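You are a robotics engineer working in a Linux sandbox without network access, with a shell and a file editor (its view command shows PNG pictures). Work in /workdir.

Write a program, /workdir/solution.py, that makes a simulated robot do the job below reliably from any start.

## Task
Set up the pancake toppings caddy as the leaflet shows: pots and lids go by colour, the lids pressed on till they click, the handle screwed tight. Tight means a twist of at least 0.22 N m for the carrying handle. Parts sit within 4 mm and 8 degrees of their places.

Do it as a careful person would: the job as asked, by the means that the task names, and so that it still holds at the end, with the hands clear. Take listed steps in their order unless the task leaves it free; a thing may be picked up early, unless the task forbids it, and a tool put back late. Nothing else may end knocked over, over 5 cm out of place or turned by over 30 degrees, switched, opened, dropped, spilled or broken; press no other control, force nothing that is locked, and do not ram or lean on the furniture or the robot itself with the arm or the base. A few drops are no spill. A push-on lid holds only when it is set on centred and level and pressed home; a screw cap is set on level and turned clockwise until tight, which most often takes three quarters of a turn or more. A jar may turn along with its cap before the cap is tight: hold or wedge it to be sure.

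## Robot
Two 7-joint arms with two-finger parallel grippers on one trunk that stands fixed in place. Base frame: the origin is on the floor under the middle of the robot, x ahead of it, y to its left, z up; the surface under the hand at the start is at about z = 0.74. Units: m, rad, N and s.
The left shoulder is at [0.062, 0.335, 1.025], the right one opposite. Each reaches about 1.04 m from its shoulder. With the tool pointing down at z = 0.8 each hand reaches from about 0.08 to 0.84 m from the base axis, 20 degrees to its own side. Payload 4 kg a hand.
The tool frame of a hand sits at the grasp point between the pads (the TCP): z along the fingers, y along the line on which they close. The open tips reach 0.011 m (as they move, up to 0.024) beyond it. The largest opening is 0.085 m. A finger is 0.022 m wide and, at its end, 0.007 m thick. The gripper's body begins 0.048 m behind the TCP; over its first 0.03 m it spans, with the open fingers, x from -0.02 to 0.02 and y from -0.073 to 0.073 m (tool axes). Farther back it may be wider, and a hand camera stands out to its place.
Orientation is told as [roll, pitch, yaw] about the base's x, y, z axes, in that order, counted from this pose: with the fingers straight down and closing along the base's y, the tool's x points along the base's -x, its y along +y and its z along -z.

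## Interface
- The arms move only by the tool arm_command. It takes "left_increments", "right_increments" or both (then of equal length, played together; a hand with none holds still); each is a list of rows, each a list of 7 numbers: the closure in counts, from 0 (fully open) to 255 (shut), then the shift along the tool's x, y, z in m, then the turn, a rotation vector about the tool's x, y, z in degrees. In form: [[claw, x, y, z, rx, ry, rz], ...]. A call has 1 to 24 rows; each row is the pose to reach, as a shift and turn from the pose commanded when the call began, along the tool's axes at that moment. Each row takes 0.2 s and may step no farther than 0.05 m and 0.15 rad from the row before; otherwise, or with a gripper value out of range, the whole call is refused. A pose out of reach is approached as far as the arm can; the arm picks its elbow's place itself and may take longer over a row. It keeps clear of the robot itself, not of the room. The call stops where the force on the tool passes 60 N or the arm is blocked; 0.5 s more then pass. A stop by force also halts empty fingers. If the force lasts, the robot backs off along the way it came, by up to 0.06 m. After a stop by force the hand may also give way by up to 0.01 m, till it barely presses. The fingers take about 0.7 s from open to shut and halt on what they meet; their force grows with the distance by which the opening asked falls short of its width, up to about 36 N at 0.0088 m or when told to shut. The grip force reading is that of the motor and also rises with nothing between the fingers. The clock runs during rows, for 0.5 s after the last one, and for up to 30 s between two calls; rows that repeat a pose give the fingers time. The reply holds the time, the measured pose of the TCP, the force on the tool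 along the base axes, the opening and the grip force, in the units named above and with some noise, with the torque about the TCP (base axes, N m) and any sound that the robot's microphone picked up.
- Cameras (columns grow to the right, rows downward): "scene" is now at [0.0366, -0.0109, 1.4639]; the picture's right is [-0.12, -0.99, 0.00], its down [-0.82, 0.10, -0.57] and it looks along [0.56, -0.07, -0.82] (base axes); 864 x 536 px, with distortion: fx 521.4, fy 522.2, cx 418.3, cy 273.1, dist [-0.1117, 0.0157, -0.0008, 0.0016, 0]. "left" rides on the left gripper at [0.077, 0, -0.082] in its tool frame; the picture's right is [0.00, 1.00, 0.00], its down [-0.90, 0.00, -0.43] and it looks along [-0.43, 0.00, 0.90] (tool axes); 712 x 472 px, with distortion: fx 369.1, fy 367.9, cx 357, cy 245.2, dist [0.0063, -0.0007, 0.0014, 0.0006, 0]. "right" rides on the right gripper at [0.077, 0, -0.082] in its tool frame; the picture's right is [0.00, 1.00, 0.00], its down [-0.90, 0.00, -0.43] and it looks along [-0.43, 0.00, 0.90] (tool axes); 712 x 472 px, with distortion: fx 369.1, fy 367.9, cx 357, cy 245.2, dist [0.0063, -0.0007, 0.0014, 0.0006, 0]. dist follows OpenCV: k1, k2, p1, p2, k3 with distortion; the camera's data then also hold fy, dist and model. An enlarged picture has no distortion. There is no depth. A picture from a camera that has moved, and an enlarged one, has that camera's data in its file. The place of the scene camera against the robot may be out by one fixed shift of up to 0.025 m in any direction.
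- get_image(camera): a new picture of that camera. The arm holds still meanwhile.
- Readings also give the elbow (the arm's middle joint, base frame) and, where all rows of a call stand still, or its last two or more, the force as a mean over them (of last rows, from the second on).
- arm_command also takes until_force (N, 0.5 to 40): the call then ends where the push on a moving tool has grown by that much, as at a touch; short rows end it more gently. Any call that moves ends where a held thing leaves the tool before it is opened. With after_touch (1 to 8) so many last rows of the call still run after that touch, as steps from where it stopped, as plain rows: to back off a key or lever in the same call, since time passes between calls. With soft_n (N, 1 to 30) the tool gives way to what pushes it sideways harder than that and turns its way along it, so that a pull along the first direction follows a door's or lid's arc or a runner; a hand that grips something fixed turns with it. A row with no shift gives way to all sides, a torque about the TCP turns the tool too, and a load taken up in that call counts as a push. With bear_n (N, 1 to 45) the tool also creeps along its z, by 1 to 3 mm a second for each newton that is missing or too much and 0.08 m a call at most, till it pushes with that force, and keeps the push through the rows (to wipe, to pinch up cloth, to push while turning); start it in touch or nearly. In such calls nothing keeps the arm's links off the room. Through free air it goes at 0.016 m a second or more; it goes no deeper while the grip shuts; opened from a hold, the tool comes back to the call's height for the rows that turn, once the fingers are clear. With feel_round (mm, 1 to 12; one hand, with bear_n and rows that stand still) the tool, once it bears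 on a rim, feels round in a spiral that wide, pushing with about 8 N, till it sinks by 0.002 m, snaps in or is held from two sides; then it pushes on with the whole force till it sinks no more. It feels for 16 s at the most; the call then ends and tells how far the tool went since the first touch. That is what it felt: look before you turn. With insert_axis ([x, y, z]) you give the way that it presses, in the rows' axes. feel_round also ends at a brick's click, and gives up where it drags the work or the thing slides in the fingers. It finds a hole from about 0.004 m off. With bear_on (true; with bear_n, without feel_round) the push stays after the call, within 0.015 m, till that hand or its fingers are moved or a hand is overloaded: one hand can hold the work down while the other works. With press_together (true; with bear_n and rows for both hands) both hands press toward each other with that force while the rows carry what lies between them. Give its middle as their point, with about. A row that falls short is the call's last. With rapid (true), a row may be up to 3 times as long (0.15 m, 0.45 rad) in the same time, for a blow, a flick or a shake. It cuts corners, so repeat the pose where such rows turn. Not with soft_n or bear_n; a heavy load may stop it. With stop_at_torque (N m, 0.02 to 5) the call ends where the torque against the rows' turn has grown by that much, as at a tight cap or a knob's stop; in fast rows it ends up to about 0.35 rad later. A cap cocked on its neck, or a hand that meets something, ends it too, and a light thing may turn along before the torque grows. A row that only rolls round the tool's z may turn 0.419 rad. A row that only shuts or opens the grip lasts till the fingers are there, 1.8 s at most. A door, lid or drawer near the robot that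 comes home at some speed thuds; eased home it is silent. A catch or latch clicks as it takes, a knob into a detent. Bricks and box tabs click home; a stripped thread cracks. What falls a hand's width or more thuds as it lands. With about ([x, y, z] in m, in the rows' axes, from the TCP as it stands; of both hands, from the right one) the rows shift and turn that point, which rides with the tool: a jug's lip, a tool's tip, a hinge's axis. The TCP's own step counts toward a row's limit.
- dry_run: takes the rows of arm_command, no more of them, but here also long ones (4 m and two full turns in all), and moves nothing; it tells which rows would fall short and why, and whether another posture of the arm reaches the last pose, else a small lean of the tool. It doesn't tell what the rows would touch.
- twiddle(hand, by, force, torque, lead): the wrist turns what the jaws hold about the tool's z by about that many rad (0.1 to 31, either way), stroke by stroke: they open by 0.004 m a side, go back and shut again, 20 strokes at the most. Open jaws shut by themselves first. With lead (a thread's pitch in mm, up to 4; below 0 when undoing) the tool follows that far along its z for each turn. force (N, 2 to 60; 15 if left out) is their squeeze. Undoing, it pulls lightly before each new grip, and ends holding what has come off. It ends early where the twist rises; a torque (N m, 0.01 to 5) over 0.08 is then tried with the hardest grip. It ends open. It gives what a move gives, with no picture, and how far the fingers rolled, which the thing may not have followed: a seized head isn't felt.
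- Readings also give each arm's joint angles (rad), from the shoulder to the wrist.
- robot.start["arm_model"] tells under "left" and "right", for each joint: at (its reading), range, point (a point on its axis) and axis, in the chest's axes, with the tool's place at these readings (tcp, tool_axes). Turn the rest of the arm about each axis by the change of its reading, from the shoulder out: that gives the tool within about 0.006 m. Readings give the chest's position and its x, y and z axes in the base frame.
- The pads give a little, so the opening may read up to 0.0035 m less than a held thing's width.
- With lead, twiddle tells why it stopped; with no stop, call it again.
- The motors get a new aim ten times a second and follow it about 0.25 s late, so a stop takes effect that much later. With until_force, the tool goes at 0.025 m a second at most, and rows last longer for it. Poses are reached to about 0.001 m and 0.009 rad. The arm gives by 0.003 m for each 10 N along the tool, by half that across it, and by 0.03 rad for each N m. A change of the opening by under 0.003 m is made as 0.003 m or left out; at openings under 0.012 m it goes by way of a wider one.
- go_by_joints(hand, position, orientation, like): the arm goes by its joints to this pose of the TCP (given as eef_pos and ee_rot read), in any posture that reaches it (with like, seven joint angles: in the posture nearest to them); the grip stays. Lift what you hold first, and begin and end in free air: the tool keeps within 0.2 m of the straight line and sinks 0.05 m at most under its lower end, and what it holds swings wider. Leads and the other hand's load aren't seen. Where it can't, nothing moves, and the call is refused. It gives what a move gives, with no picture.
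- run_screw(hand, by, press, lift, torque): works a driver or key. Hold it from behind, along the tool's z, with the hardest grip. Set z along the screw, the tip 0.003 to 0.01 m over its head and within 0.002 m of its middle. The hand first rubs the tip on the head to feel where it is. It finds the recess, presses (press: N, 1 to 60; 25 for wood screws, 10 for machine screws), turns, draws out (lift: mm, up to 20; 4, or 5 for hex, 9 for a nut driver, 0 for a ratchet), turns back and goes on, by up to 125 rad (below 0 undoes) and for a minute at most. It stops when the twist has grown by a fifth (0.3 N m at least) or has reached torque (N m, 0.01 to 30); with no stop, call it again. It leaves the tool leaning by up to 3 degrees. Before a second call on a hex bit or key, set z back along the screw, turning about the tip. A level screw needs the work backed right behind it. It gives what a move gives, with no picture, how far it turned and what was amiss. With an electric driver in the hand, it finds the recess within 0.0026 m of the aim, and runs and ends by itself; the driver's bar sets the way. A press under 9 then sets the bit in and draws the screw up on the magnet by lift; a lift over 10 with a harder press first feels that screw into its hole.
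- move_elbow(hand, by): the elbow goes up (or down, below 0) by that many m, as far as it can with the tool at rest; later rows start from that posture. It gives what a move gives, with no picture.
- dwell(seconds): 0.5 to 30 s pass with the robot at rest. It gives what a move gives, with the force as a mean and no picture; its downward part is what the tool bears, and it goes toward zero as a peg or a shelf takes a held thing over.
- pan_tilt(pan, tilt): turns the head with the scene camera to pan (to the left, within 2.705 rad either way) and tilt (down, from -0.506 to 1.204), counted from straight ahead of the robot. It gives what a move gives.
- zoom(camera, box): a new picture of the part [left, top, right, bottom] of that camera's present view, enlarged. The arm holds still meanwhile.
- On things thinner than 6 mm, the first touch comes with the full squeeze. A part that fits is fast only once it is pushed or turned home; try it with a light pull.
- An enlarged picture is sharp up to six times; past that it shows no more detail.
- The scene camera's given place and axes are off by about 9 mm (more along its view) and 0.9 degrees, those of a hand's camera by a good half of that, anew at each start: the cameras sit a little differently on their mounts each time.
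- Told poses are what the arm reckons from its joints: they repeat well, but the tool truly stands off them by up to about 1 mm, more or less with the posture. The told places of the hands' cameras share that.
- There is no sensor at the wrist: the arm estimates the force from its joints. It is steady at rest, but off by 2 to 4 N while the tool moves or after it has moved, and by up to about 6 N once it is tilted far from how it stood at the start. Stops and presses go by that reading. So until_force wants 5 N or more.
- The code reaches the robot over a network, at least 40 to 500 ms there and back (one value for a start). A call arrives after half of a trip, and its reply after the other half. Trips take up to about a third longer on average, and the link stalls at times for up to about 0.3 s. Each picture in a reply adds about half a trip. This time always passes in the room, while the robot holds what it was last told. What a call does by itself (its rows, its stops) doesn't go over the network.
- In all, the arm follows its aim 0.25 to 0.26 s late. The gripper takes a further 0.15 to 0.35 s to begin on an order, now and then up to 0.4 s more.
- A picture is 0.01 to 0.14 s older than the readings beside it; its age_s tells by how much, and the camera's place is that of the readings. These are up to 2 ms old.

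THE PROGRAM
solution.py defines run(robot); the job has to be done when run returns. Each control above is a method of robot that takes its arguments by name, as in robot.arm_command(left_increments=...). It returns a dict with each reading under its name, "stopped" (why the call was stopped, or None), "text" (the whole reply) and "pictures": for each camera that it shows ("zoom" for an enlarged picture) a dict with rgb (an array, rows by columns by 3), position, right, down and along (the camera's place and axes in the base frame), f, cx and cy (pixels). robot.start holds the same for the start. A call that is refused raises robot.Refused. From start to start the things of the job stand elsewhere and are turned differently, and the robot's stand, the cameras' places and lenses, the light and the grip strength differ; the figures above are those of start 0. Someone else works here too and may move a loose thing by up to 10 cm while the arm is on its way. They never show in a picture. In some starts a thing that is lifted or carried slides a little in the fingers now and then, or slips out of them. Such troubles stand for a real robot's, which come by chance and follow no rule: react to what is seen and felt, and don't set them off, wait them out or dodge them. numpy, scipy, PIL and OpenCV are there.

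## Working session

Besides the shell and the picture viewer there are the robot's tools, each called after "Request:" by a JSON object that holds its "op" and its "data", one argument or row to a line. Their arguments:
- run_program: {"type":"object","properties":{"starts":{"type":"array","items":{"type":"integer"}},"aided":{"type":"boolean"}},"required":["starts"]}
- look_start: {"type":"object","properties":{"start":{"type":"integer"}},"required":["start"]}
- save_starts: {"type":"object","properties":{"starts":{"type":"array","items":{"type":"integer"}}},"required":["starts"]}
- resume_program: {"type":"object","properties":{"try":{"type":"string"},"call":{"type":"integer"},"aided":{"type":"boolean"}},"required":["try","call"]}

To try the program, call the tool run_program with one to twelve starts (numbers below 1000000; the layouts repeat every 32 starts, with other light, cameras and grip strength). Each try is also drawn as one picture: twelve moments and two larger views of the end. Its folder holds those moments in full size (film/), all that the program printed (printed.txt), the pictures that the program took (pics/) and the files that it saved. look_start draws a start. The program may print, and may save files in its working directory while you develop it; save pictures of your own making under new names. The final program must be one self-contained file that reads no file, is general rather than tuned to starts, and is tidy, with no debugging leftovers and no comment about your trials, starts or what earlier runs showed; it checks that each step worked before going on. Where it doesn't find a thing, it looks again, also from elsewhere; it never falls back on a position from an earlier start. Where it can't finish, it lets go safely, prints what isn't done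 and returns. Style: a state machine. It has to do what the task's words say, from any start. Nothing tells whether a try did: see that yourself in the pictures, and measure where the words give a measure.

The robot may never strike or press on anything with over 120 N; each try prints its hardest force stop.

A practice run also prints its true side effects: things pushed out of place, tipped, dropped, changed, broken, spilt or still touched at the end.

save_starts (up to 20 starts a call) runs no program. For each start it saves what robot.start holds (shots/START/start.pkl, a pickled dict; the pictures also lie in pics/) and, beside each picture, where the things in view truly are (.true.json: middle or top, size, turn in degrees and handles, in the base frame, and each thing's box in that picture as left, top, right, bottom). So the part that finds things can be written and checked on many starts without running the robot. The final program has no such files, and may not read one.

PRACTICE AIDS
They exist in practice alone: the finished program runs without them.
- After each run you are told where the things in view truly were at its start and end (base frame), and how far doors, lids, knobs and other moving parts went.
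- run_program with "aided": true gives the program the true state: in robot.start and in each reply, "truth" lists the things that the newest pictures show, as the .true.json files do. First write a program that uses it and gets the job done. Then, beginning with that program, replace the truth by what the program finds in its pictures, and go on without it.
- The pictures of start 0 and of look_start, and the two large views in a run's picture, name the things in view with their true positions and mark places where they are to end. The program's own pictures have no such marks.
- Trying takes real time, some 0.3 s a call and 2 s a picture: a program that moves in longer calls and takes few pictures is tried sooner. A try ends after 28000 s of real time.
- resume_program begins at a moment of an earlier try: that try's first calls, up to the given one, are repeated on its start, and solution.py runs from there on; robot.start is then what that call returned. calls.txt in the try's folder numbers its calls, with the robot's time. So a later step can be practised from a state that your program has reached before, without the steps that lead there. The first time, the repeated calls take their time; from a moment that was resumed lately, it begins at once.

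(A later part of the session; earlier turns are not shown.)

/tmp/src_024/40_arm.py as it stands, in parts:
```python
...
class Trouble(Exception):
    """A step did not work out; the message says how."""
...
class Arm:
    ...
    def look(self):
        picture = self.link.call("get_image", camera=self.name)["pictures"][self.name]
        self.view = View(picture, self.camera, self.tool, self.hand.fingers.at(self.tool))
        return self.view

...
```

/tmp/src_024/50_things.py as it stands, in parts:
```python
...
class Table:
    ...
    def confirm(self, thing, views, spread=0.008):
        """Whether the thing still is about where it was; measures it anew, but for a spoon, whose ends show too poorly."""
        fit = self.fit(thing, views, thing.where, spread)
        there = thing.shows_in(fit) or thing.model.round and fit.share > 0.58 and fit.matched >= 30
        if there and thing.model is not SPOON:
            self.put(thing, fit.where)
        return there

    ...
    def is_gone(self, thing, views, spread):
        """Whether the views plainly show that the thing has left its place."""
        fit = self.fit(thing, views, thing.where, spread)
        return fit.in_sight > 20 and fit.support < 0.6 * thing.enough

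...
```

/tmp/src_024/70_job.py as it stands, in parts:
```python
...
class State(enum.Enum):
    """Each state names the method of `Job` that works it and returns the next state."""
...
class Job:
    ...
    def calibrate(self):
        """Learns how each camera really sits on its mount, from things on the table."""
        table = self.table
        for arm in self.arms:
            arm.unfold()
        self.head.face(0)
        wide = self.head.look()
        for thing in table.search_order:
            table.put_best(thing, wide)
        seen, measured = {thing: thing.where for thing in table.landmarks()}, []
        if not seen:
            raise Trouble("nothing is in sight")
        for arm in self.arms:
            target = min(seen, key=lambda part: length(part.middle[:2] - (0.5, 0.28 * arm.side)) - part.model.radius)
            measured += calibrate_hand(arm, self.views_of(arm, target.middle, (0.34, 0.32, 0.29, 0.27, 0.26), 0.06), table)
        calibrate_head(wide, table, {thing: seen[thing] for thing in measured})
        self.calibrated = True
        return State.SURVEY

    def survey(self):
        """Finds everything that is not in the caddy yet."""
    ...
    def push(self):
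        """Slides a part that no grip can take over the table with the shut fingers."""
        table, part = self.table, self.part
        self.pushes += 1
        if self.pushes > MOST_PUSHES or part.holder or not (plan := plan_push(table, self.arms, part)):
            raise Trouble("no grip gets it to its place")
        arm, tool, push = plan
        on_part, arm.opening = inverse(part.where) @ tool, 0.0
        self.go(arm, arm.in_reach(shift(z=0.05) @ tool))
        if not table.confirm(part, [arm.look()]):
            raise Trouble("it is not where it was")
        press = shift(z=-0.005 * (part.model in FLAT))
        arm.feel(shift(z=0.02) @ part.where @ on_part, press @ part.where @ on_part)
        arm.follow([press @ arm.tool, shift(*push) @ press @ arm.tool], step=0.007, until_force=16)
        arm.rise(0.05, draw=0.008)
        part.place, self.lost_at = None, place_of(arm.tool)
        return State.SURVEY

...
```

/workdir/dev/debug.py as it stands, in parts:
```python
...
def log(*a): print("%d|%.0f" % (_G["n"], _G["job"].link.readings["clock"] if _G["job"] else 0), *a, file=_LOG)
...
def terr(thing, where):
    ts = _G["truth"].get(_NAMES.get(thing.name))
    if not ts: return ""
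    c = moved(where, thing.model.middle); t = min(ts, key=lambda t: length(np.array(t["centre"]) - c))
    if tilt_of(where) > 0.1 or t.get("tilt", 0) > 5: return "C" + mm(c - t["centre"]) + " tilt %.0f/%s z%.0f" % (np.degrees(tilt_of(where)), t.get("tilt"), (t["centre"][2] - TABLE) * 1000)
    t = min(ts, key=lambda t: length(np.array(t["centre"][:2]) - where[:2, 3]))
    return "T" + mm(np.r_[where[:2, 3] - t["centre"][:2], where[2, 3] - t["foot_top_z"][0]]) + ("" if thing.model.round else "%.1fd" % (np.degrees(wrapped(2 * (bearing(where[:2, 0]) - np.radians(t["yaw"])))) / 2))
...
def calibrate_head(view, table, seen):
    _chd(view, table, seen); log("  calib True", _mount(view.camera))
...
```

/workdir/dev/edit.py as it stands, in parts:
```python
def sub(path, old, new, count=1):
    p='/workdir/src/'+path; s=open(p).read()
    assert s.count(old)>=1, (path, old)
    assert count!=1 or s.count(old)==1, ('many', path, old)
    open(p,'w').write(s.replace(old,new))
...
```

```bash
cd /workdir; cat src/40_arm.py src/60_planning.py
```

```text
# --------------------------------------------------------------------------------------
# The arms.
# --------------------------------------------------------------------------------------

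UPPER_ARM, FOREARM = 0.421, 0.314
STRETCH_RANGE = (0.28, 0.718)
BEND_RANGE = (0.3, 1.95)
ROLL_LIMIT = 1.3
TWIST_LIMIT = 2.8
ROWS_PER_CALL = 24
TOUCH_FORCE = 7


# The distance from shoulder to wrist, and the wrist's three joint angles.
Posture = namedtuple("Posture", "stretch roll bend twist")


class Trouble(Exception):
    """A step did not work out; the message says how."""


def tool_pose(position, yaw, pitch=0.0):
    """Fingers down, then leaned; at yaw 0 the camera is on the robot's side and pitch < 0 points away."""
    return level(position, yaw) @ turn("y", pitch) @ pose(rotation=FINGERS_DOWN)


def aimed(point, yaw, pitch, distance):
    """The tool pose from which the hand's camera sees the point just over the finger tips."""
    tool = tool_pose(point, yaw, pitch)
    return tool @ pose(-HAND_CAMERA - distance * np.array([-0.35, 0, 0.937]))


def lean_of(tool):
    return np.pi - tilt_of(tool)


def yaw_and_lean(tool):
    """Splits a tool's orientation into a turn about the vertical and a lean (rotation vector) after it."""
    rotation = Rotation.from_matrix(tool[:3, :3] @ FINGERS_DOWN)
    _, _, z, w = rotation.as_quat()
    yaw = 2 * np.arctan2(z, w)
    return yaw, (Rotation.from_euler("z", -yaw) * rotation).as_rotvec()


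def between(start, end, step, angle_step):
    """The poses of a straight move in even steps, without its start."""
    change = to_step(inverse(start) @ end)
    count = int(max(length(change[:3]) / step, length(change[3:]) / angle_step) + 0.999) or 1
    return [start @ from_step(change * i / count) for i in range(1, count + 1)]


class Link:
    """Passes calls to the robot, and keeps the newest readings and the sounds."""

    def __init__(self, robot):
        self.robot = robot
        self.readings = dict(robot.start)
        self.heard = ""

    def call(self, control, **arguments):
        try:
            reply = getattr(self.robot, control)(**arguments)
        except self.robot.Refused as refusal:
            raise Trouble(f"{control} was refused: {refusal}") from refusal
        self.readings.update(reply)
        self.heard += reply["text"].partition("heard:")[2]
        return reply


class Arm:
    def __init__(self, link, name):
        self.link, self.name = link, name
        self.side = 1 if name == "left" else -1
        self.camera = Camera(link.robot.start["pictures"][name], self.tool)
        self.shoulder = np.add(link.readings["chest position"], link.robot.start["arm_model"][name]["point"][1])
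        self.home = tool_pose((0.37, 0.58 * self.side, 1.08), np.pi / 2 * self.side)
        self.opening = FULL_OPENING
        self.view = None

    def reading(self, what):
        return np.array(self.link.readings[f"{self.name}_{what}"])

    @property
    def tool(self):
        turned = Rotation.from_euler("xyz", self.reading("ee_rot")).as_matrix()
        return pose(self.reading("eef_pos"), turned @ FINGERS_DOWN)

    @property
    def gap(self):
        return float(self.reading("finger_gap"))

    @property
    def hand(self):
        return hand_model(round(self.gap * 1000))

    def solids(self):
        """The hand and the arm's two long links, as they stand."""
        joints = [self.shoulder, self.reading("elbow"), moved(self.tool, WRIST)]
        ball = rounded_block(0.06, 0.06, 0.12, 0.06)[::5] - (0, 0, 0.06)
        return ([solid.at(self.tool) for solid in self.hand.solids]
                + [Solid(np.vstack([ball + near, ball + far])) for near, far in zip(joints, joints[1:])])

    def grips(self, width):
        """Whether the fingers are shut on something of about that width."""
        return abs(self.gap - width) < 0.0045 and self.reading("grip_force") > 8

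    def posture(self, tool):
        """The posture in which the arm reaches the pose with its elbow up."""
        reach = moved(tool, WRIST) - self.shoulder
        stretch = length(reach)
        cosine = (FOREARM ** 2 + stretch ** 2 - UPPER_ARM ** 2) / (2 * FOREARM * stretch)
        slope = np.arcsin(reach[2] / stretch) - np.arccos(np.clip(cosine, -1, 1))
        along, aside, up = (turn("y", slope) @ turn("z", -bearing(reach)) @ tool)[:3, :3]
        return Posture(stretch, np.arctan2(aside[2], -up[2]), np.arccos(np.clip(along[2], -1, 1)),
                       self.side * np.arctan2(-along[1], along[0]))

    def strain(self, tool):
        """How awkward the pose is; infinite if it is out of reach."""
        stretch, roll, bend, twist = self.posture(tool)
        if not (STRETCH_RANGE[0] < stretch < STRETCH_RANGE[1] and BEND_RANGE[0] < bend < BEND_RANGE[1]
                and abs(roll) < ROLL_LIMIT and abs(twist) < TWIST_LIMIT and lean_of(tool) < 1.1):
            return np.inf
        return (3 * lean_of(tool) + max(-tool[2, 0], 0) + 0.05 * abs(twist) + ramp(abs(twist), 2.2, TWIST_LIMIT)
                + 0.7 * ramp(stretch, 0.68, STRETCH_RANGE[1]) + 0.7 * ramp(stretch, 0.38, STRETCH_RANGE[0]))

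    def can_follow(self, way):
        """Whether the joints stay within their ranges through the poses."""
        _, rolls, bends, twists = np.transpose([self.posture(tool) for tool in way])
        twists = np.unwrap(np.r_[self.reading("joint angles")[6], twists])
        return (abs(twists[-1]) < np.pi and bends.max() < BEND_RANGE[1] + 0.05 and abs(rolls).max() < ROLL_LIMIT + 0.25
                and max(tool[2, 3] for tool in way) < 1.2)

    def in_reach(self, tool):
        """The pose, shifted level toward or away from the shoulder as far as the arm's length demands."""
        reach = moved(tool, WRIST) - self.shoulder
        stretch = np.clip(length(reach), STRETCH_RANGE[0] - 0.01, STRETCH_RANGE[1] + 0.006)
        flat = np.sqrt(max(stretch ** 2 - reach[2] ** 2, 0))
        return shift(*reach[:2] * (flat / length(reach[:2]) - 1)) @ tool

    def command(self, poses, **options):
        """One call, with a row for each pose; returns why it was stopped, or None."""
        claw = float(np.clip(round(255 * (1 - self.opening / FULL_OPENING)), 0, 255))
        back = inverse(self.tool)
        steps = [to_step(back @ target) for target in poses]
        rows = [[claw, *step[:3].tolist(), *np.degrees(step[3:]).tolist()] for step in steps]
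        return self.link.call("arm_command", **{f"{self.name}_increments": rows}, **options)["stopped"]

    def follow(self, path, step=0.045, angle_step=0.14, **options):
        """Goes through the poses; returns why it was stopped, or None."""
        path = list(path)
        while path:
            poses, last = [], self.tool
            while path and len(poses) < ROWS_PER_CALL:
                steps = between(last, path[0], step, angle_step)
                if len(poses) + len(steps) <= ROWS_PER_CALL:
                    last = path.pop(0)
                poses += steps[:ROWS_PER_CALL - len(poses)]
            stopped = self.command(poses, **options)
            if stopped:
                return stopped
            miss = to_step(inverse(self.tool) @ poses[-1])
            if length(miss[:3]) > 0.015 or length(miss[3:]) > 0.1:
                return "the arm fell short"
        return None

    def move(self, path, **options):
        stopped = self.follow(path, **options)
        if stopped:
            raise Trouble(f"{self.name} arm: {stopped}")

    def feel(self, *path):
        """Goes slowly through the poses; returns whether a touch stopped it."""
        stopped = self.follow(path, step=0.005, until_force=TOUCH_FORCE)
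        if stopped and "as much as was asked" not in stopped:
            raise Trouble(f"{self.name} arm: {stopped}")
        return bool(stopped)

    def lean(self, depth, until=lambda: True):
        """Presses down by aiming lower, `depth` at a time, then eases off; returns how far the tool really sank."""
        first, aimed_lower = self.tool[2, 3], 0.0
        while aimed_lower == 0 or not until() and aimed_lower < 0.06:
            if self.command([shift(z=-depth) @ self.tool] * 2):
                return first - self.tool[2, 3]
            aimed_lower += depth
        sunk = first - self.tool[2, 3]
        self.command([shift(z=(aimed_lower - sunk) * share) @ self.tool for share in (0.5, 1)])
        return sunk

    def settle(self, target, tolerance=0.0005):
        """Trims the pose by the readings."""
        for _ in range(4):
            error = to_step(inverse(self.tool) @ target)
            if length(error[:3]) < tolerance and length(error[3:]) < 10 * tolerance:
                return
            self.move([target], step=0.01, angle_step=0.05)

    def set_opening(self, opening):
        self.opening = opening
        self.command([self.tool] * 2)

    def rise(self, height, draw=0.0):
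        """Goes straight up, after drawing back along the fingers by `draw`."""
        drawn = self.tool @ shift(z=-draw)
        self.move([self.in_reach(shift(z=height * share) @ drawn) for share in (0 if draw else 0.1, 0.3, 0.6, 1)], step=0.03)

    def is_contorted(self):
        """Whether the joints have left the elbow-up posture that the plans count on."""
        _, shoulder, swivel, _, roll, bend, _ = self.reading("joint angles")
        return shoulder < 0 or abs(swivel) > 0.6 or bend < 0 or abs(roll) > 2

    def unfold(self):
        """Goes home by the joints, so that the arm works elbow up whatever posture it was in."""
        self.link.call("go_by_joints", hand=self.name, position=place_of(self.home).tolist(),
                       orientation=[0, 0, self.side * np.pi / 2], like=[-0.65, 0.25, 0, 1.55, 0, 1.35, 2.2])

    def look(self):
        picture = self.link.call("get_image", camera=self.name)["pictures"][self.name]
        self.view = View(picture, self.camera, self.tool, self.hand.fingers.at(self.tool))
        return self.view

    def look_at_hand(self):
        """A new picture in the tool's frame."""
        return self.look().of_carrier().behind(self.hand.fingers.solids)


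# --------------------------------------------------------------------------------------
# Planning: which hand takes a part how, where it sets it down, and by which way it goes.
# --------------------------------------------------------------------------------------

ROOM = 0.012
REGRIP_COST = 4.0
CARRY_COST = 2.0
TRAVEL_STEP = 0.025
HEADROOM = 0.018
CARRYING_HEIGHT, TRAVELLING_HEIGHT = 0.028, 0.065
FLAT = (ICE_PACK, DECK, SPOON)

# The grip is taken on the part turned by `way`, one of its alike turns; the move is `final` if it ends in a seat.
Plan = namedtuple("Plan", "cost arm grip way goal final")


def room_for(arm, grip, tool, solids):
    """How clear the open hand stays on its way down to the tool pose."""
    skin = hand_model(round((grip.width + grip.slack) * 1000)).skin
    room = ROOM
    for height in (0, 0.015, 0.035, 0.06, 0.09):
        if room > 0.001:
            room = clearance(moved(arm.in_reach(shift(z=height) @ tool), skin), solids, room)
    return room


def easiest_hold(arm, grip, part, place, solids):
    """The alike turn of the part at the place for which the grip, and a rise from it, come easiest: (cost, turn)."""
    rise = shift(z=part.entry if place.holder else 0.025)
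    ways = turns(15) if part.model is SPOON and not place.holder else part.model.alike
    tools = [place.where @ way @ grip.tool for way in ways]
    strains = [max(arm.strain(tool), arm.strain(rise @ tool)) for tool in tools]
    best = (np.inf, np.eye(4))
    for index in np.argsort(strains):
        if strains[index] >= best[0]:
            break
        room = room_for(arm, grip, tools[index], solids)
        eye, middle = moved(rise @ tools[index], HAND_CAMERA), moved(rise @ place.where, [part.model.middle])
        blind = any(solid.hides(eye, middle, 0.012)[0] for solid in solids if solid.high[2] > middle[0, 2] + 0.02)
        cost = strains[index] + 3 * (1 - room / ROOM) ** 2 + blind
        if room > 0.001 and cost < best[0]:
            best = (cost, ways[index])
    return best


def resting_places(table, part):
    """Where the part may be set down to take it with another grip or the other hand."""
    places = [Place(None, level(spot, yaw) @ rest) for spot in table.free_spots(part) for rest in part.rests
              for yaw in ([0] if part.model.round and not tilt_of(rest) else np.radians([0, 120, 240]))]
    if part.model is SPOON:
        places += [hole._replace(seat=hole.seat @ way) for hole in table.holes(part) for way in turns(30)]
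    return places


def plan_transfer(table, arms, part, held=None, set_down=False):
    """The first move on the cheapest way into a seat, or None.

    `held` is the (arm, grip) that has the part now; with `set_down` it is to be set down and taken anew first.
    """
    options = [(arm, grip) for arm in arms for grip in part.grips] + ([held] if held else [])
    solids = table.solids(part)

    def holds(place):
        return place, [easiest_hold(arm, grip, part, place, solids) for arm, grip in options]

    def cheapest(origin, targets):
        plans = [Plan(pick + put + grip.cost + CARRY_COST * apart(origin[0].where, place.where) + to_go,
                      arm, grip, way, place._replace(seat=place.seat @ turned), not to_go)
                 for (place, target), to_go in targets
                 for (arm, grip), (pick, way), (put, turned) in zip(options, origin[1], target)
                 if (grip.final or to_go and not origin[0].holder) and pick + put + to_go < np.inf]
        return min(plans, key=lambda plan: plan.cost, default=Plan(np.inf, *[None] * 5))

    if held:
        start = Place(None, held[0].tool), [(0 if option is held else np.inf, np.eye(4)) for option in options]
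    else:
        start = holds(part.place)
    finals = [(holds(seat), 0) for seat in table.vacant(part, table.cooler, part.seats)]
    regrips = []
    if set_down or cheapest(start, finals).cost > REGRIP_COST + 2:
        rests = [holds(place) for place in resting_places(table, part)]
        for _ in range(2):
            regrips = [(rest, REGRIP_COST + cheapest(rest, finals + regrips).cost) for rest in rests]
    plan = cheapest(start, regrips if set_down else finals + regrips)
    return plan if plan.cost < np.inf else None


def plan_push(table, arms, part):
    """How shut fingers can slide the part to a nearer or roomier place: (arm, tool pose, shift), or None.

    They press on top of a flat part, and stand behind any other.
    """
    solids, own = table.solids(part), part.model.at(part.where)
    skin, hand = moved(part.where, part.model.skin), hand_model(0).skin
    flat = part.model in FLAT
    height = Relief(own).under(np.array([part.middle]), 3)[0] if flat else skin[:, 2].min() + 0.0025

    def room(push):
        return nearness(skin + push, solids, 0.07)

    def awkwardness(push):
        x, y, _ = part.middle + push
        far = min(length((x, y) - arm.shoulder[:2]) for arm in arms) - 0.6
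        return 2 * max(far, 0.4 - x, abs(y) - 0.4, 0) - room(push) + 0.05 * length(push)

    def at_part(push, yaw, pitch, ahead):
        points = moved(tool := tool_pose((0, 0, 0), bearing(push) + yaw, pitch), hand)
        tips = points[points[:, 2] < points[:, 2].min() + 0.001].mean(0)
        tool = shift(*np.r_[part.middle[:2], height] - tips + ahead * push / length(push)) @ tool
        while not flat and nearness(moved(tool, hand), own, 0.005) < 0.005:
            tool = shift(*-0.003 * push / length(push)) @ tool
        return tool

    stay, shares = np.zeros(3), np.linspace(0, 1, 7)
    for push in sorted((way[:3, 0] * span for way in turns(15) for span in (0.04, 0.08, 0.12)), key=awkwardness):
        tightest = min(room(push * share) for share in shares)
        if awkwardness(push) < awkwardness(stay) and tightest > min(room(stay), 0.006) - 0.001:
            tools = [at_part(push, *np.radians(angles), ahead) for ahead in (0, 0.005)[:1 + flat]
                     for angles in itertools.product(range(0, 360, 90), range(-30, 31, 15))]
            for arm, tool in sorted(itertools.product(arms, tools), key=lambda option: option[0].strain(option[1])):
                way = [shift(z=0.04) @ tool] + [shift(*push * share) @ tool for share in shares]
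                if all(arm.strain(each) < np.inf and nearness(moved(each, hand), solids, 0.003) > 0.002 for each in way):
                    return arm, tool, push
    return None


class Relief:
    """The height of what stands on the table, on a grid."""

    CELL = 0.003
    CORNER = np.array([0.0, -0.9])

    def __init__(self, solids):
        heights = np.full((400, 600), TABLE, np.float32)
        for solid in solids:
            footprint = np.zeros(heights.shape, np.uint8)
            cv2.fillConvexPoly(footprint, cv2.convexHull(np.int32(self.cells(solid.points)[:, ::-1].copy())), 1)
            cells = np.argwhere(footprint)
            roofs = solid.planes[solid.planes[:, 2] > 0.3]
            tops = -((cells * self.CELL + self.CORNER) @ roofs[:, :2].T + roofs[:, 3]) / roofs[:, 2]
            np.maximum.at(heights, tuple(cells.T), tops.min(1, initial=solid.high[2]))
        self.grown = {margin: cv2.dilate(heights, cv2.getStructuringElement(cv2.MORPH_ELLIPSE, (2 * margin // 3 + 1,) * 2))
                      for margin in (3, 15, 36)}

    def cells(self, points):
        return np.round((points[:, :2] - self.CORNER) / self.CELL).astype(int)

    def under(self, points, margin_mm):
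        """The greatest height within the margin of each point."""
        return self.grown[margin_mm][tuple(np.clip(self.cells(points), 0, (399, 599)).T)]


def curves(start, goal):
    """Lines over the table from place to place: the straight one, then bows to either side."""
    chord = goal[:2] - start[:2]
    aside = np.array([-chord[1], chord[0]]) / (length(chord) + 1e-9)
    share = np.linspace(0, 1, 40)[:, None]
    for along, bow in [(0.5, 0)] + list(itertools.product((0.2, 0.6, 1.0, 1.3), (0.1, -0.1, 0.22, -0.22, 0.36, -0.36))):
        line = start[:2] + 2 * share * (1 - share) * (along * chord + bow * aside) + share ** 2 * chord
        low, high = np.min([start[:2], goal[:2], (0.31, -0.58)], 0), np.max([start[:2], goal[:2], (0.85, 0.50)], 0)
        if np.all((line > low - 0.001) & (line < high + 0.001)):
            yield line


def sweeps(start, goal, line, rolling):
    """Poses along the line, for each way round in which the tool can turn: about the vertical, or `rolling` about its axis."""
    (first_yaw, first_lean), (last_yaw, last_lean) = yaw_and_lean(start), yaw_and_lean(goal)
    run = np.r_[0, np.cumsum(np.linalg.norm(np.diff(line, axis=0), axis=1) + 1e-9)]
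    short = wrapped(last_yaw - first_yaw)

    def pose_at(share, swing):
        x, y = (np.interp(share * run[-1], run, column) for column in line.T)
        lean = (moved(turn("z", -rolling * swing * share), first_lean) * (1 - share)
                + moved(turn("z", rolling * swing * (1 - share)), last_lean) * share)
        return (level((x, y, start[2, 3] * (1 - share) + goal[2, 3] * share), first_yaw + swing * share)
                @ from_step(np.r_[0, 0, 0, lean]) @ pose(rotation=FINGERS_DOWN))

    for swing in (short, short - np.copysign(2 * np.pi, short)):
        count = 2 + int(max(run[-1] / TRAVEL_STEP, (abs(swing) + length(last_lean - first_lean)) / 0.13))
        yield [pose_at(share, swing) for share in np.linspace(0, 1, count)]


def over_the_top(arm, way, body, relief, floor):
    """The way, raised wherever the body (tool frame) would come too near to things or to the table."""
    steps = np.arange(len(way))
    slack = 0.03 * np.maximum(abs(steps - steps[:, None]) - 1, 0)
    for _ in range(2):
        way, needed = [arm.in_reach(tool) for tool in way], []
        for step, tool in enumerate(way):
            points = moved(tool, body)
            ground = relief.under(points, 15 if 1 < step < len(way) - 2 else 3)
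            needed.append(tool[2, 3] + max((np.maximum(ground + HEADROOM, TABLE + floor) - points[:, 2]).max(), 0))
        way = [shift(z=height - tool[2, 3]) @ tool for tool, height in zip(way, (needed - slack).max(1))]
    return way


def route(arm, goal, hand, load, solids):
    """A clear way to the goal. A load (points in the tool frame) goes low and over bare table as far as it can."""
    start, relief, body = arm.tool, Relief(solids), np.vstack([hand, load])

    def clear_ways(rolling):
        for line in curves(place_of(start), place_of(goal)):
            for way in sweeps(start, goal, line, rolling):
                if len(load):
                    way[1:-1] = [shift(z=TABLE - moved(tool, body)[:, 2].min()) @ tool for tool in way[1:-1]]
                way = over_the_top(arm, way, body, relief, CARRYING_HEIGHT if len(load) else TRAVELLING_HEIGHT)
                if arm.can_follow(way):
                    yield way + [goal]

    def risk(way):
        return sum(0.3 + 25 * (points[:, 2].min() - TABLE) + 1.5 * (relief.under(points, 36).max() > TABLE + 0.002)
                   + 3 * ramp(points[:, 0].mean(), 0.38, 0.30) for points in (moved(tool, load) for tool in way))

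    for ways in map(clear_ways, (False, True)):
        if way := min(ways, key=risk, default=None) if len(load) else next(ways, None):
            return way
    raise Trouble(f"no clear way for the {arm.name} hand")


def viewpoints(arm, point, distance, slant, used, solids, margin):
    """Tool poses with a clear view of the point: first the easy ones near that slant, least like the `used` ones."""
    def novelty(tool, other):
        baseline = length(moved(tool, HAND_CAMERA) - moved(other, HAND_CAMERA)) / distance
        return min(baseline, 0.7) * 4 + min(length(to_step(inverse(other) @ tool)[3:]), 1.6)

    def cost(tool):
        swing = abs(arm.posture(tool).twist - arm.reading("joint angles")[6])
        return (arm.strain(tool) - 3 * lean_of(tool) + 3 * abs(np.arcsin(tool[2, 0]) + slant) + 0.1 * swing
                - min((novelty(tool, other) for other in used), default=0))

    tools = [aimed(point, yaw, pitch, distance) for yaw in np.radians(np.arange(0, 360, 20))
             for pitch in (0.35, 0.15, -0.05, -0.25, -0.5, -0.75)]
    screens = [solid for solid in solids if solid.distance(np.array([point]), 0.01) > 0.005]
    for tool in sorted((tool for tool in tools if arm.strain(tool) < np.inf), key=cost):
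        if (clearance(moved(tool, arm.hand.skin), solids, margin) >= margin
                and not any(screen.hides(moved(tool, HAND_CAMERA), np.array([point]))[0] for screen in screens)):
            yield tool
```

```bash
cd /workdir; cat dev/debug.py; cat dev/edit.py; cat dev/show.sh; ls runs | tail -8
```

```text
# ---- development hooks ----
import pickle, time, traceback
np.set_printoptions(precision=4, suppress=True, linewidth=200)
_LOG = open("log.txt", "w", buffering=1); _REC = open("replies.pkl", "wb"); _G = {"n": 0, "truth": {}, "job": None}
_NAMES = {"cooler": "marble cooler", "deck": "caddy deck", "ice pack": "ice pack", "spoon": "topping spoon", "handle": "carrying handle", "red pot": "cranberry pot",
          "green pot": "chives pot", "yellow pot": "apple sauce pot", "blue pot": "sour cream pot", **{c + " lid": c + " pot lid" for c in CORNERS}}
def log(*a): print("%d|%.0f" % (_G["n"], _G["job"].link.readings["clock"] if _G["job"] else 0), *a, file=_LOG)
def mm(x): return "(" + " ".join("%.1f" % (v * 1000) for v in x) + ")"
def delta(a, b): return mm(place_of(b) - place_of(a)) + "%.1fd" % np.degrees(length(to_step(inverse(a) @ b)[3:]))
def terr(thing, where):
    ts = _G["truth"].get(_NAMES.get(thing.name))
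    if not ts: return ""
    c = moved(where, thing.model.middle); t = min(ts, key=lambda t: length(np.array(t["centre"]) - c))
    if tilt_of(where) > 0.1 or t.get("tilt", 0) > 5: return "C" + mm(c - t["centre"]) + " tilt %.0f/%s z%.0f" % (np.degrees(tilt_of(where)), t.get("tilt"), (t["centre"][2] - TABLE) * 1000)
    t = min(ts, key=lambda t: length(np.array(t["centre"][:2]) - where[:2, 3]))
    return "T" + mm(np.r_[where[:2, 3] - t["centre"][:2], where[2, 3] - t["foot_top_z"][0]]) + ("" if thing.model.round else "%.1fd" % (np.degrees(wrapped(2 * (bearing(where[:2, 0]) - np.radians(t["yaw"])))) / 2))
def _strip(r): return {**r, "pictures": {k: {a: b for a, b in p.items() if a != "rgb"} for k, p in (r.get("pictures") or {}).items()}}
_call = Link.call
def _logged_call(self, control, **k):
    _G["n"] += 1
    try: r = _call(self, control, **k)
    except Trouble:
        pickle.dump((control, k, None), _REC); raise
    pickle.dump((control, k, _strip(r)), _REC); _REC.flush()
    if r.get("pictures") and r.get("truth"):
        _G["truth"] = {}
        for t in r["truth"]: _G["truth"].setdefault(t["name"], []).append(t)
    heard = r["text"].partition("heard:")[2].strip()[:60]
    st = r.get("stopped")
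    if control == "twiddle": log("   twiddle", r.get("fingers rolled"), r.get("strokes"), st, r[k["hand"] + "_eef_pos"], r[k["hand"] + "_wrist_torque"])
    elif st or heard or "feel_round" in k: log("   ", control, "STOP" if st else "", "touch" if st and "as much as was asked" in st else st or "", heard, r["text"].partition("first touch:")[2][:32].replace("\n", " ") + r["text"][:0] if "feel_round" in k else "")
    return r
Link.call = _logged_call
def _wrap(cls, name, after):
    f = getattr(cls, name)
    def g(self, *a, **k):
        r = f(self, *a, **k); after(self, r, *a, **k); return r
    setattr(cls, name, g)
_fit = Table.fit
def _logged_fit(self, thing, views, where, spread, *a):
    f = _fit(self, thing, views, where, spread, *a)
    import sys
    who = sys._getframe(1).f_code.co_name
    if who in ("confirm", "release", "measure_holder", "stays") or who == "is_gone" and f.support < 0.6 * thing.enough and f.in_sight > 20:
        log("  fit", who[:4], thing.name, "%.2f/%d" % (f.support, f.in_sight), delta(where, f.where), terr(thing, f.where))
    return f
Table.fit = _logged_fit
def _cands(self, r, thing, views, around=None, radius=None):
    import sys
    if sys._getframe(2).f_code.co_name != "calibrate_hand": log("  cand", thing.name, radius, *["%.2f/%d@%s%s" % (f.support, f.in_sight, mm(f.where[:2, 3]), terr(thing, f.where) if i == 0 else "") for i, f in enumerate(r[:3])])
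_wrap(Table, "candidates", _cands)
def _exam(self, r, part, views, around, radius):
    log("  exam", part.name, radius, mm(around[:2]), r, *([mm(part.middle), terr(part, part.where)] if r else [[(t["centre"], t.get("tilt")) for t in _G["truth"].get(_NAMES.get(part.name), [])][:4]]))
_wrap(Table, "examine", _exam)
_wrap(Table, "measure_spin", lambda self, r, spoon, views, most: log("  spin", r, "%.1f" % np.degrees(bearing(spoon.where[:, 0])), "true", [t["yaw"] for t in _G["truth"].get("topping spoon", []) if length(np.array(t["centre"]) - spoon.middle) < 0.02]))
def _mount(camera): return "[" + " ".join("%.2f" % (v * 1000) for v in to_step(camera.mount)) + "]"
_ch = calibrate_hand
def calibrate_hand(arm, views, table):
    r = _ch(arm, views, table); log("  calib True", _mount(arm.camera), *[t.name + terr(t, t.where) for t in r]); return r
_chd = calibrate_head
def calibrate_head(view, table, seen):
    _chd(view, table, seen); log("  calib True", _mount(view.camera))
def _state(name):
    f = getattr(Job, name)
    def g(self):
        _G["job"] = self; t0 = time.process_time(); p = self.plan
        extra = ""
        if name == "approach":
            t = self.grip_pose(); extra = "%s cost %.1f w%.0f yaw %.0f lean %.0f final %s from %s to %s" % (p.arm.name, p.cost, p.grip.width * 1000, np.degrees(wrapped(yaw_and_lean(t)[0])), np.degrees(lean_of(t)), p.final, mm(self.part.middle), mm(place_of(p.goal.where)))
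        if name in ("carry",): extra = "held " + delta(inverse(p.grip.tool), self.held) + " gap %.1f" % (p.arm.gap * 1000)
        if name in ("release", "screw", "press") and self.held is not None: extra = "at " + delta(p.goal.where, p.arm.tool @ self.held) + " F%s" % p.arm.reading("ft_force")
        if name in ("choose", "recover"):
            T = self.table
            pickle.dump(dict(cams=[(c.mount, c.told_mount, c.white) for c in (self.arms[0].camera, self.arms[1].camera, self.head.camera)],
                things=[(t.place and (T.things.index(t.holder) if t.holder else None, t.place.seat), getattr(t, "done", None), self.troubles[t]) for t in T.things],
                openings=[a.opening for a in self.arms], part=self.part and T.things.index(self.part), state=name, model=self.link.robot.start.get("arm_model"), shoulders=[a.shoulder for a in self.arms]), open("state_%d_%s.pkl" % (_G["n"], name), "wb"))
        log(name.upper(), self.part.name if self.part else "", extra)
        try: return f(self)
        except Trouble as e:
            log("TROUBLE", e); raise
        finally:
            if time.process_time() - t0 > 8: log("  cpu %.0f" % (time.process_time() - t0))
    setattr(Job, name, g)
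for _s in State:
    if _s.value: _state(_s.value)
_mh = Job.measure_hold
def _logged_mh(self):
    h = self.held; _mh(self)
    if h is not self.held: log("  SLID", delta(h, self.held))
    log("  hold", terr(self.part, self.plan.arm.tool @ self.held))
Job.measure_hold = _logged_mh
_wrap(Arm, "lean", lambda self, r, *a, **k: log("  lean sank %.1f" % (r * 1000), "h %.1f" % (_G["job"].height() * 1000) if _G["job"].held is not None else ""))
_run = run
def run(robot):
    pickle.dump(_strip(robot.start), _REC)
    try: _run(robot)
    except Exception:
        log("CRASH", traceback.format_exc()); raise
    log("END")
def sub(path, old, new, count=1):
    p='/workdir/src/'+path; s=open(p).read()
    assert s.count(old)>=1, (path, old)
    assert count!=1 or s.count(old)==1, ('many', path, old)
    open(p,'w').write(s.replace(old,new))
def between(path, start, end, new):
    p='/workdir/src/'+path; s=open(p).read(); a=s.index(start); b=s.index(end,a+1) if end else len(s)
    open(p,'w').write(s[:a]+new+s[b:])
#!/bin/bash
# show.sh run from to [grep -v pattern]
awk -F'|' -v a=$2 -v b=$3 '$1+0>=a && $1+0<=b' /workdir/runs/$1/log.txt | grep -vE "${4:-CHOOSE|GRASP|INSERT|STOP touch|cpu}" | sed -E 's/^([0-9]+)\|[0-9]+ +/\1 /; s/fit conf/c/' | cut -c1-150
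023_start75
023_start76
023_start77
023_start79
026_start108
026_start131
026_start142
026_start64
```

```bash
cd /workdir; python3 - <<'E'
exec(open('dev/edit.py').read())
sub('70_job.py', """        calibrate_head(wide, table, {thing: seen[thing] for thing in measured})
        self.calibrated = True
""", """        calibrate_head(wide, table, {thing: seen[thing] for thing in measured})
        for guess in set(table.search_order) - set(measured):
            guess.place = None
        self.calibrated = True
""")
sub('70_job.py', """        if not table.confirm(part, [arm.look()]):
            raise Trouble("it is not where it was")
""", """        if not table.confirm(part, [arm.look()]) and table.is_gone(part, [arm.view], 0.008):
            raise Trouble("it is not where it was")
""")
E
cat > dev/stop.py <<'E'

_choose = Job.choose
def _stop(self):
    log("KNOWN", *["%s%s" % (t.name, terr(t, t.where)) for t in self.table.search_order])
    return State.END
Job.choose = _stop
E
dev/build.sh dev/debug.py dev/stop.py
```

```text
(no output)
```

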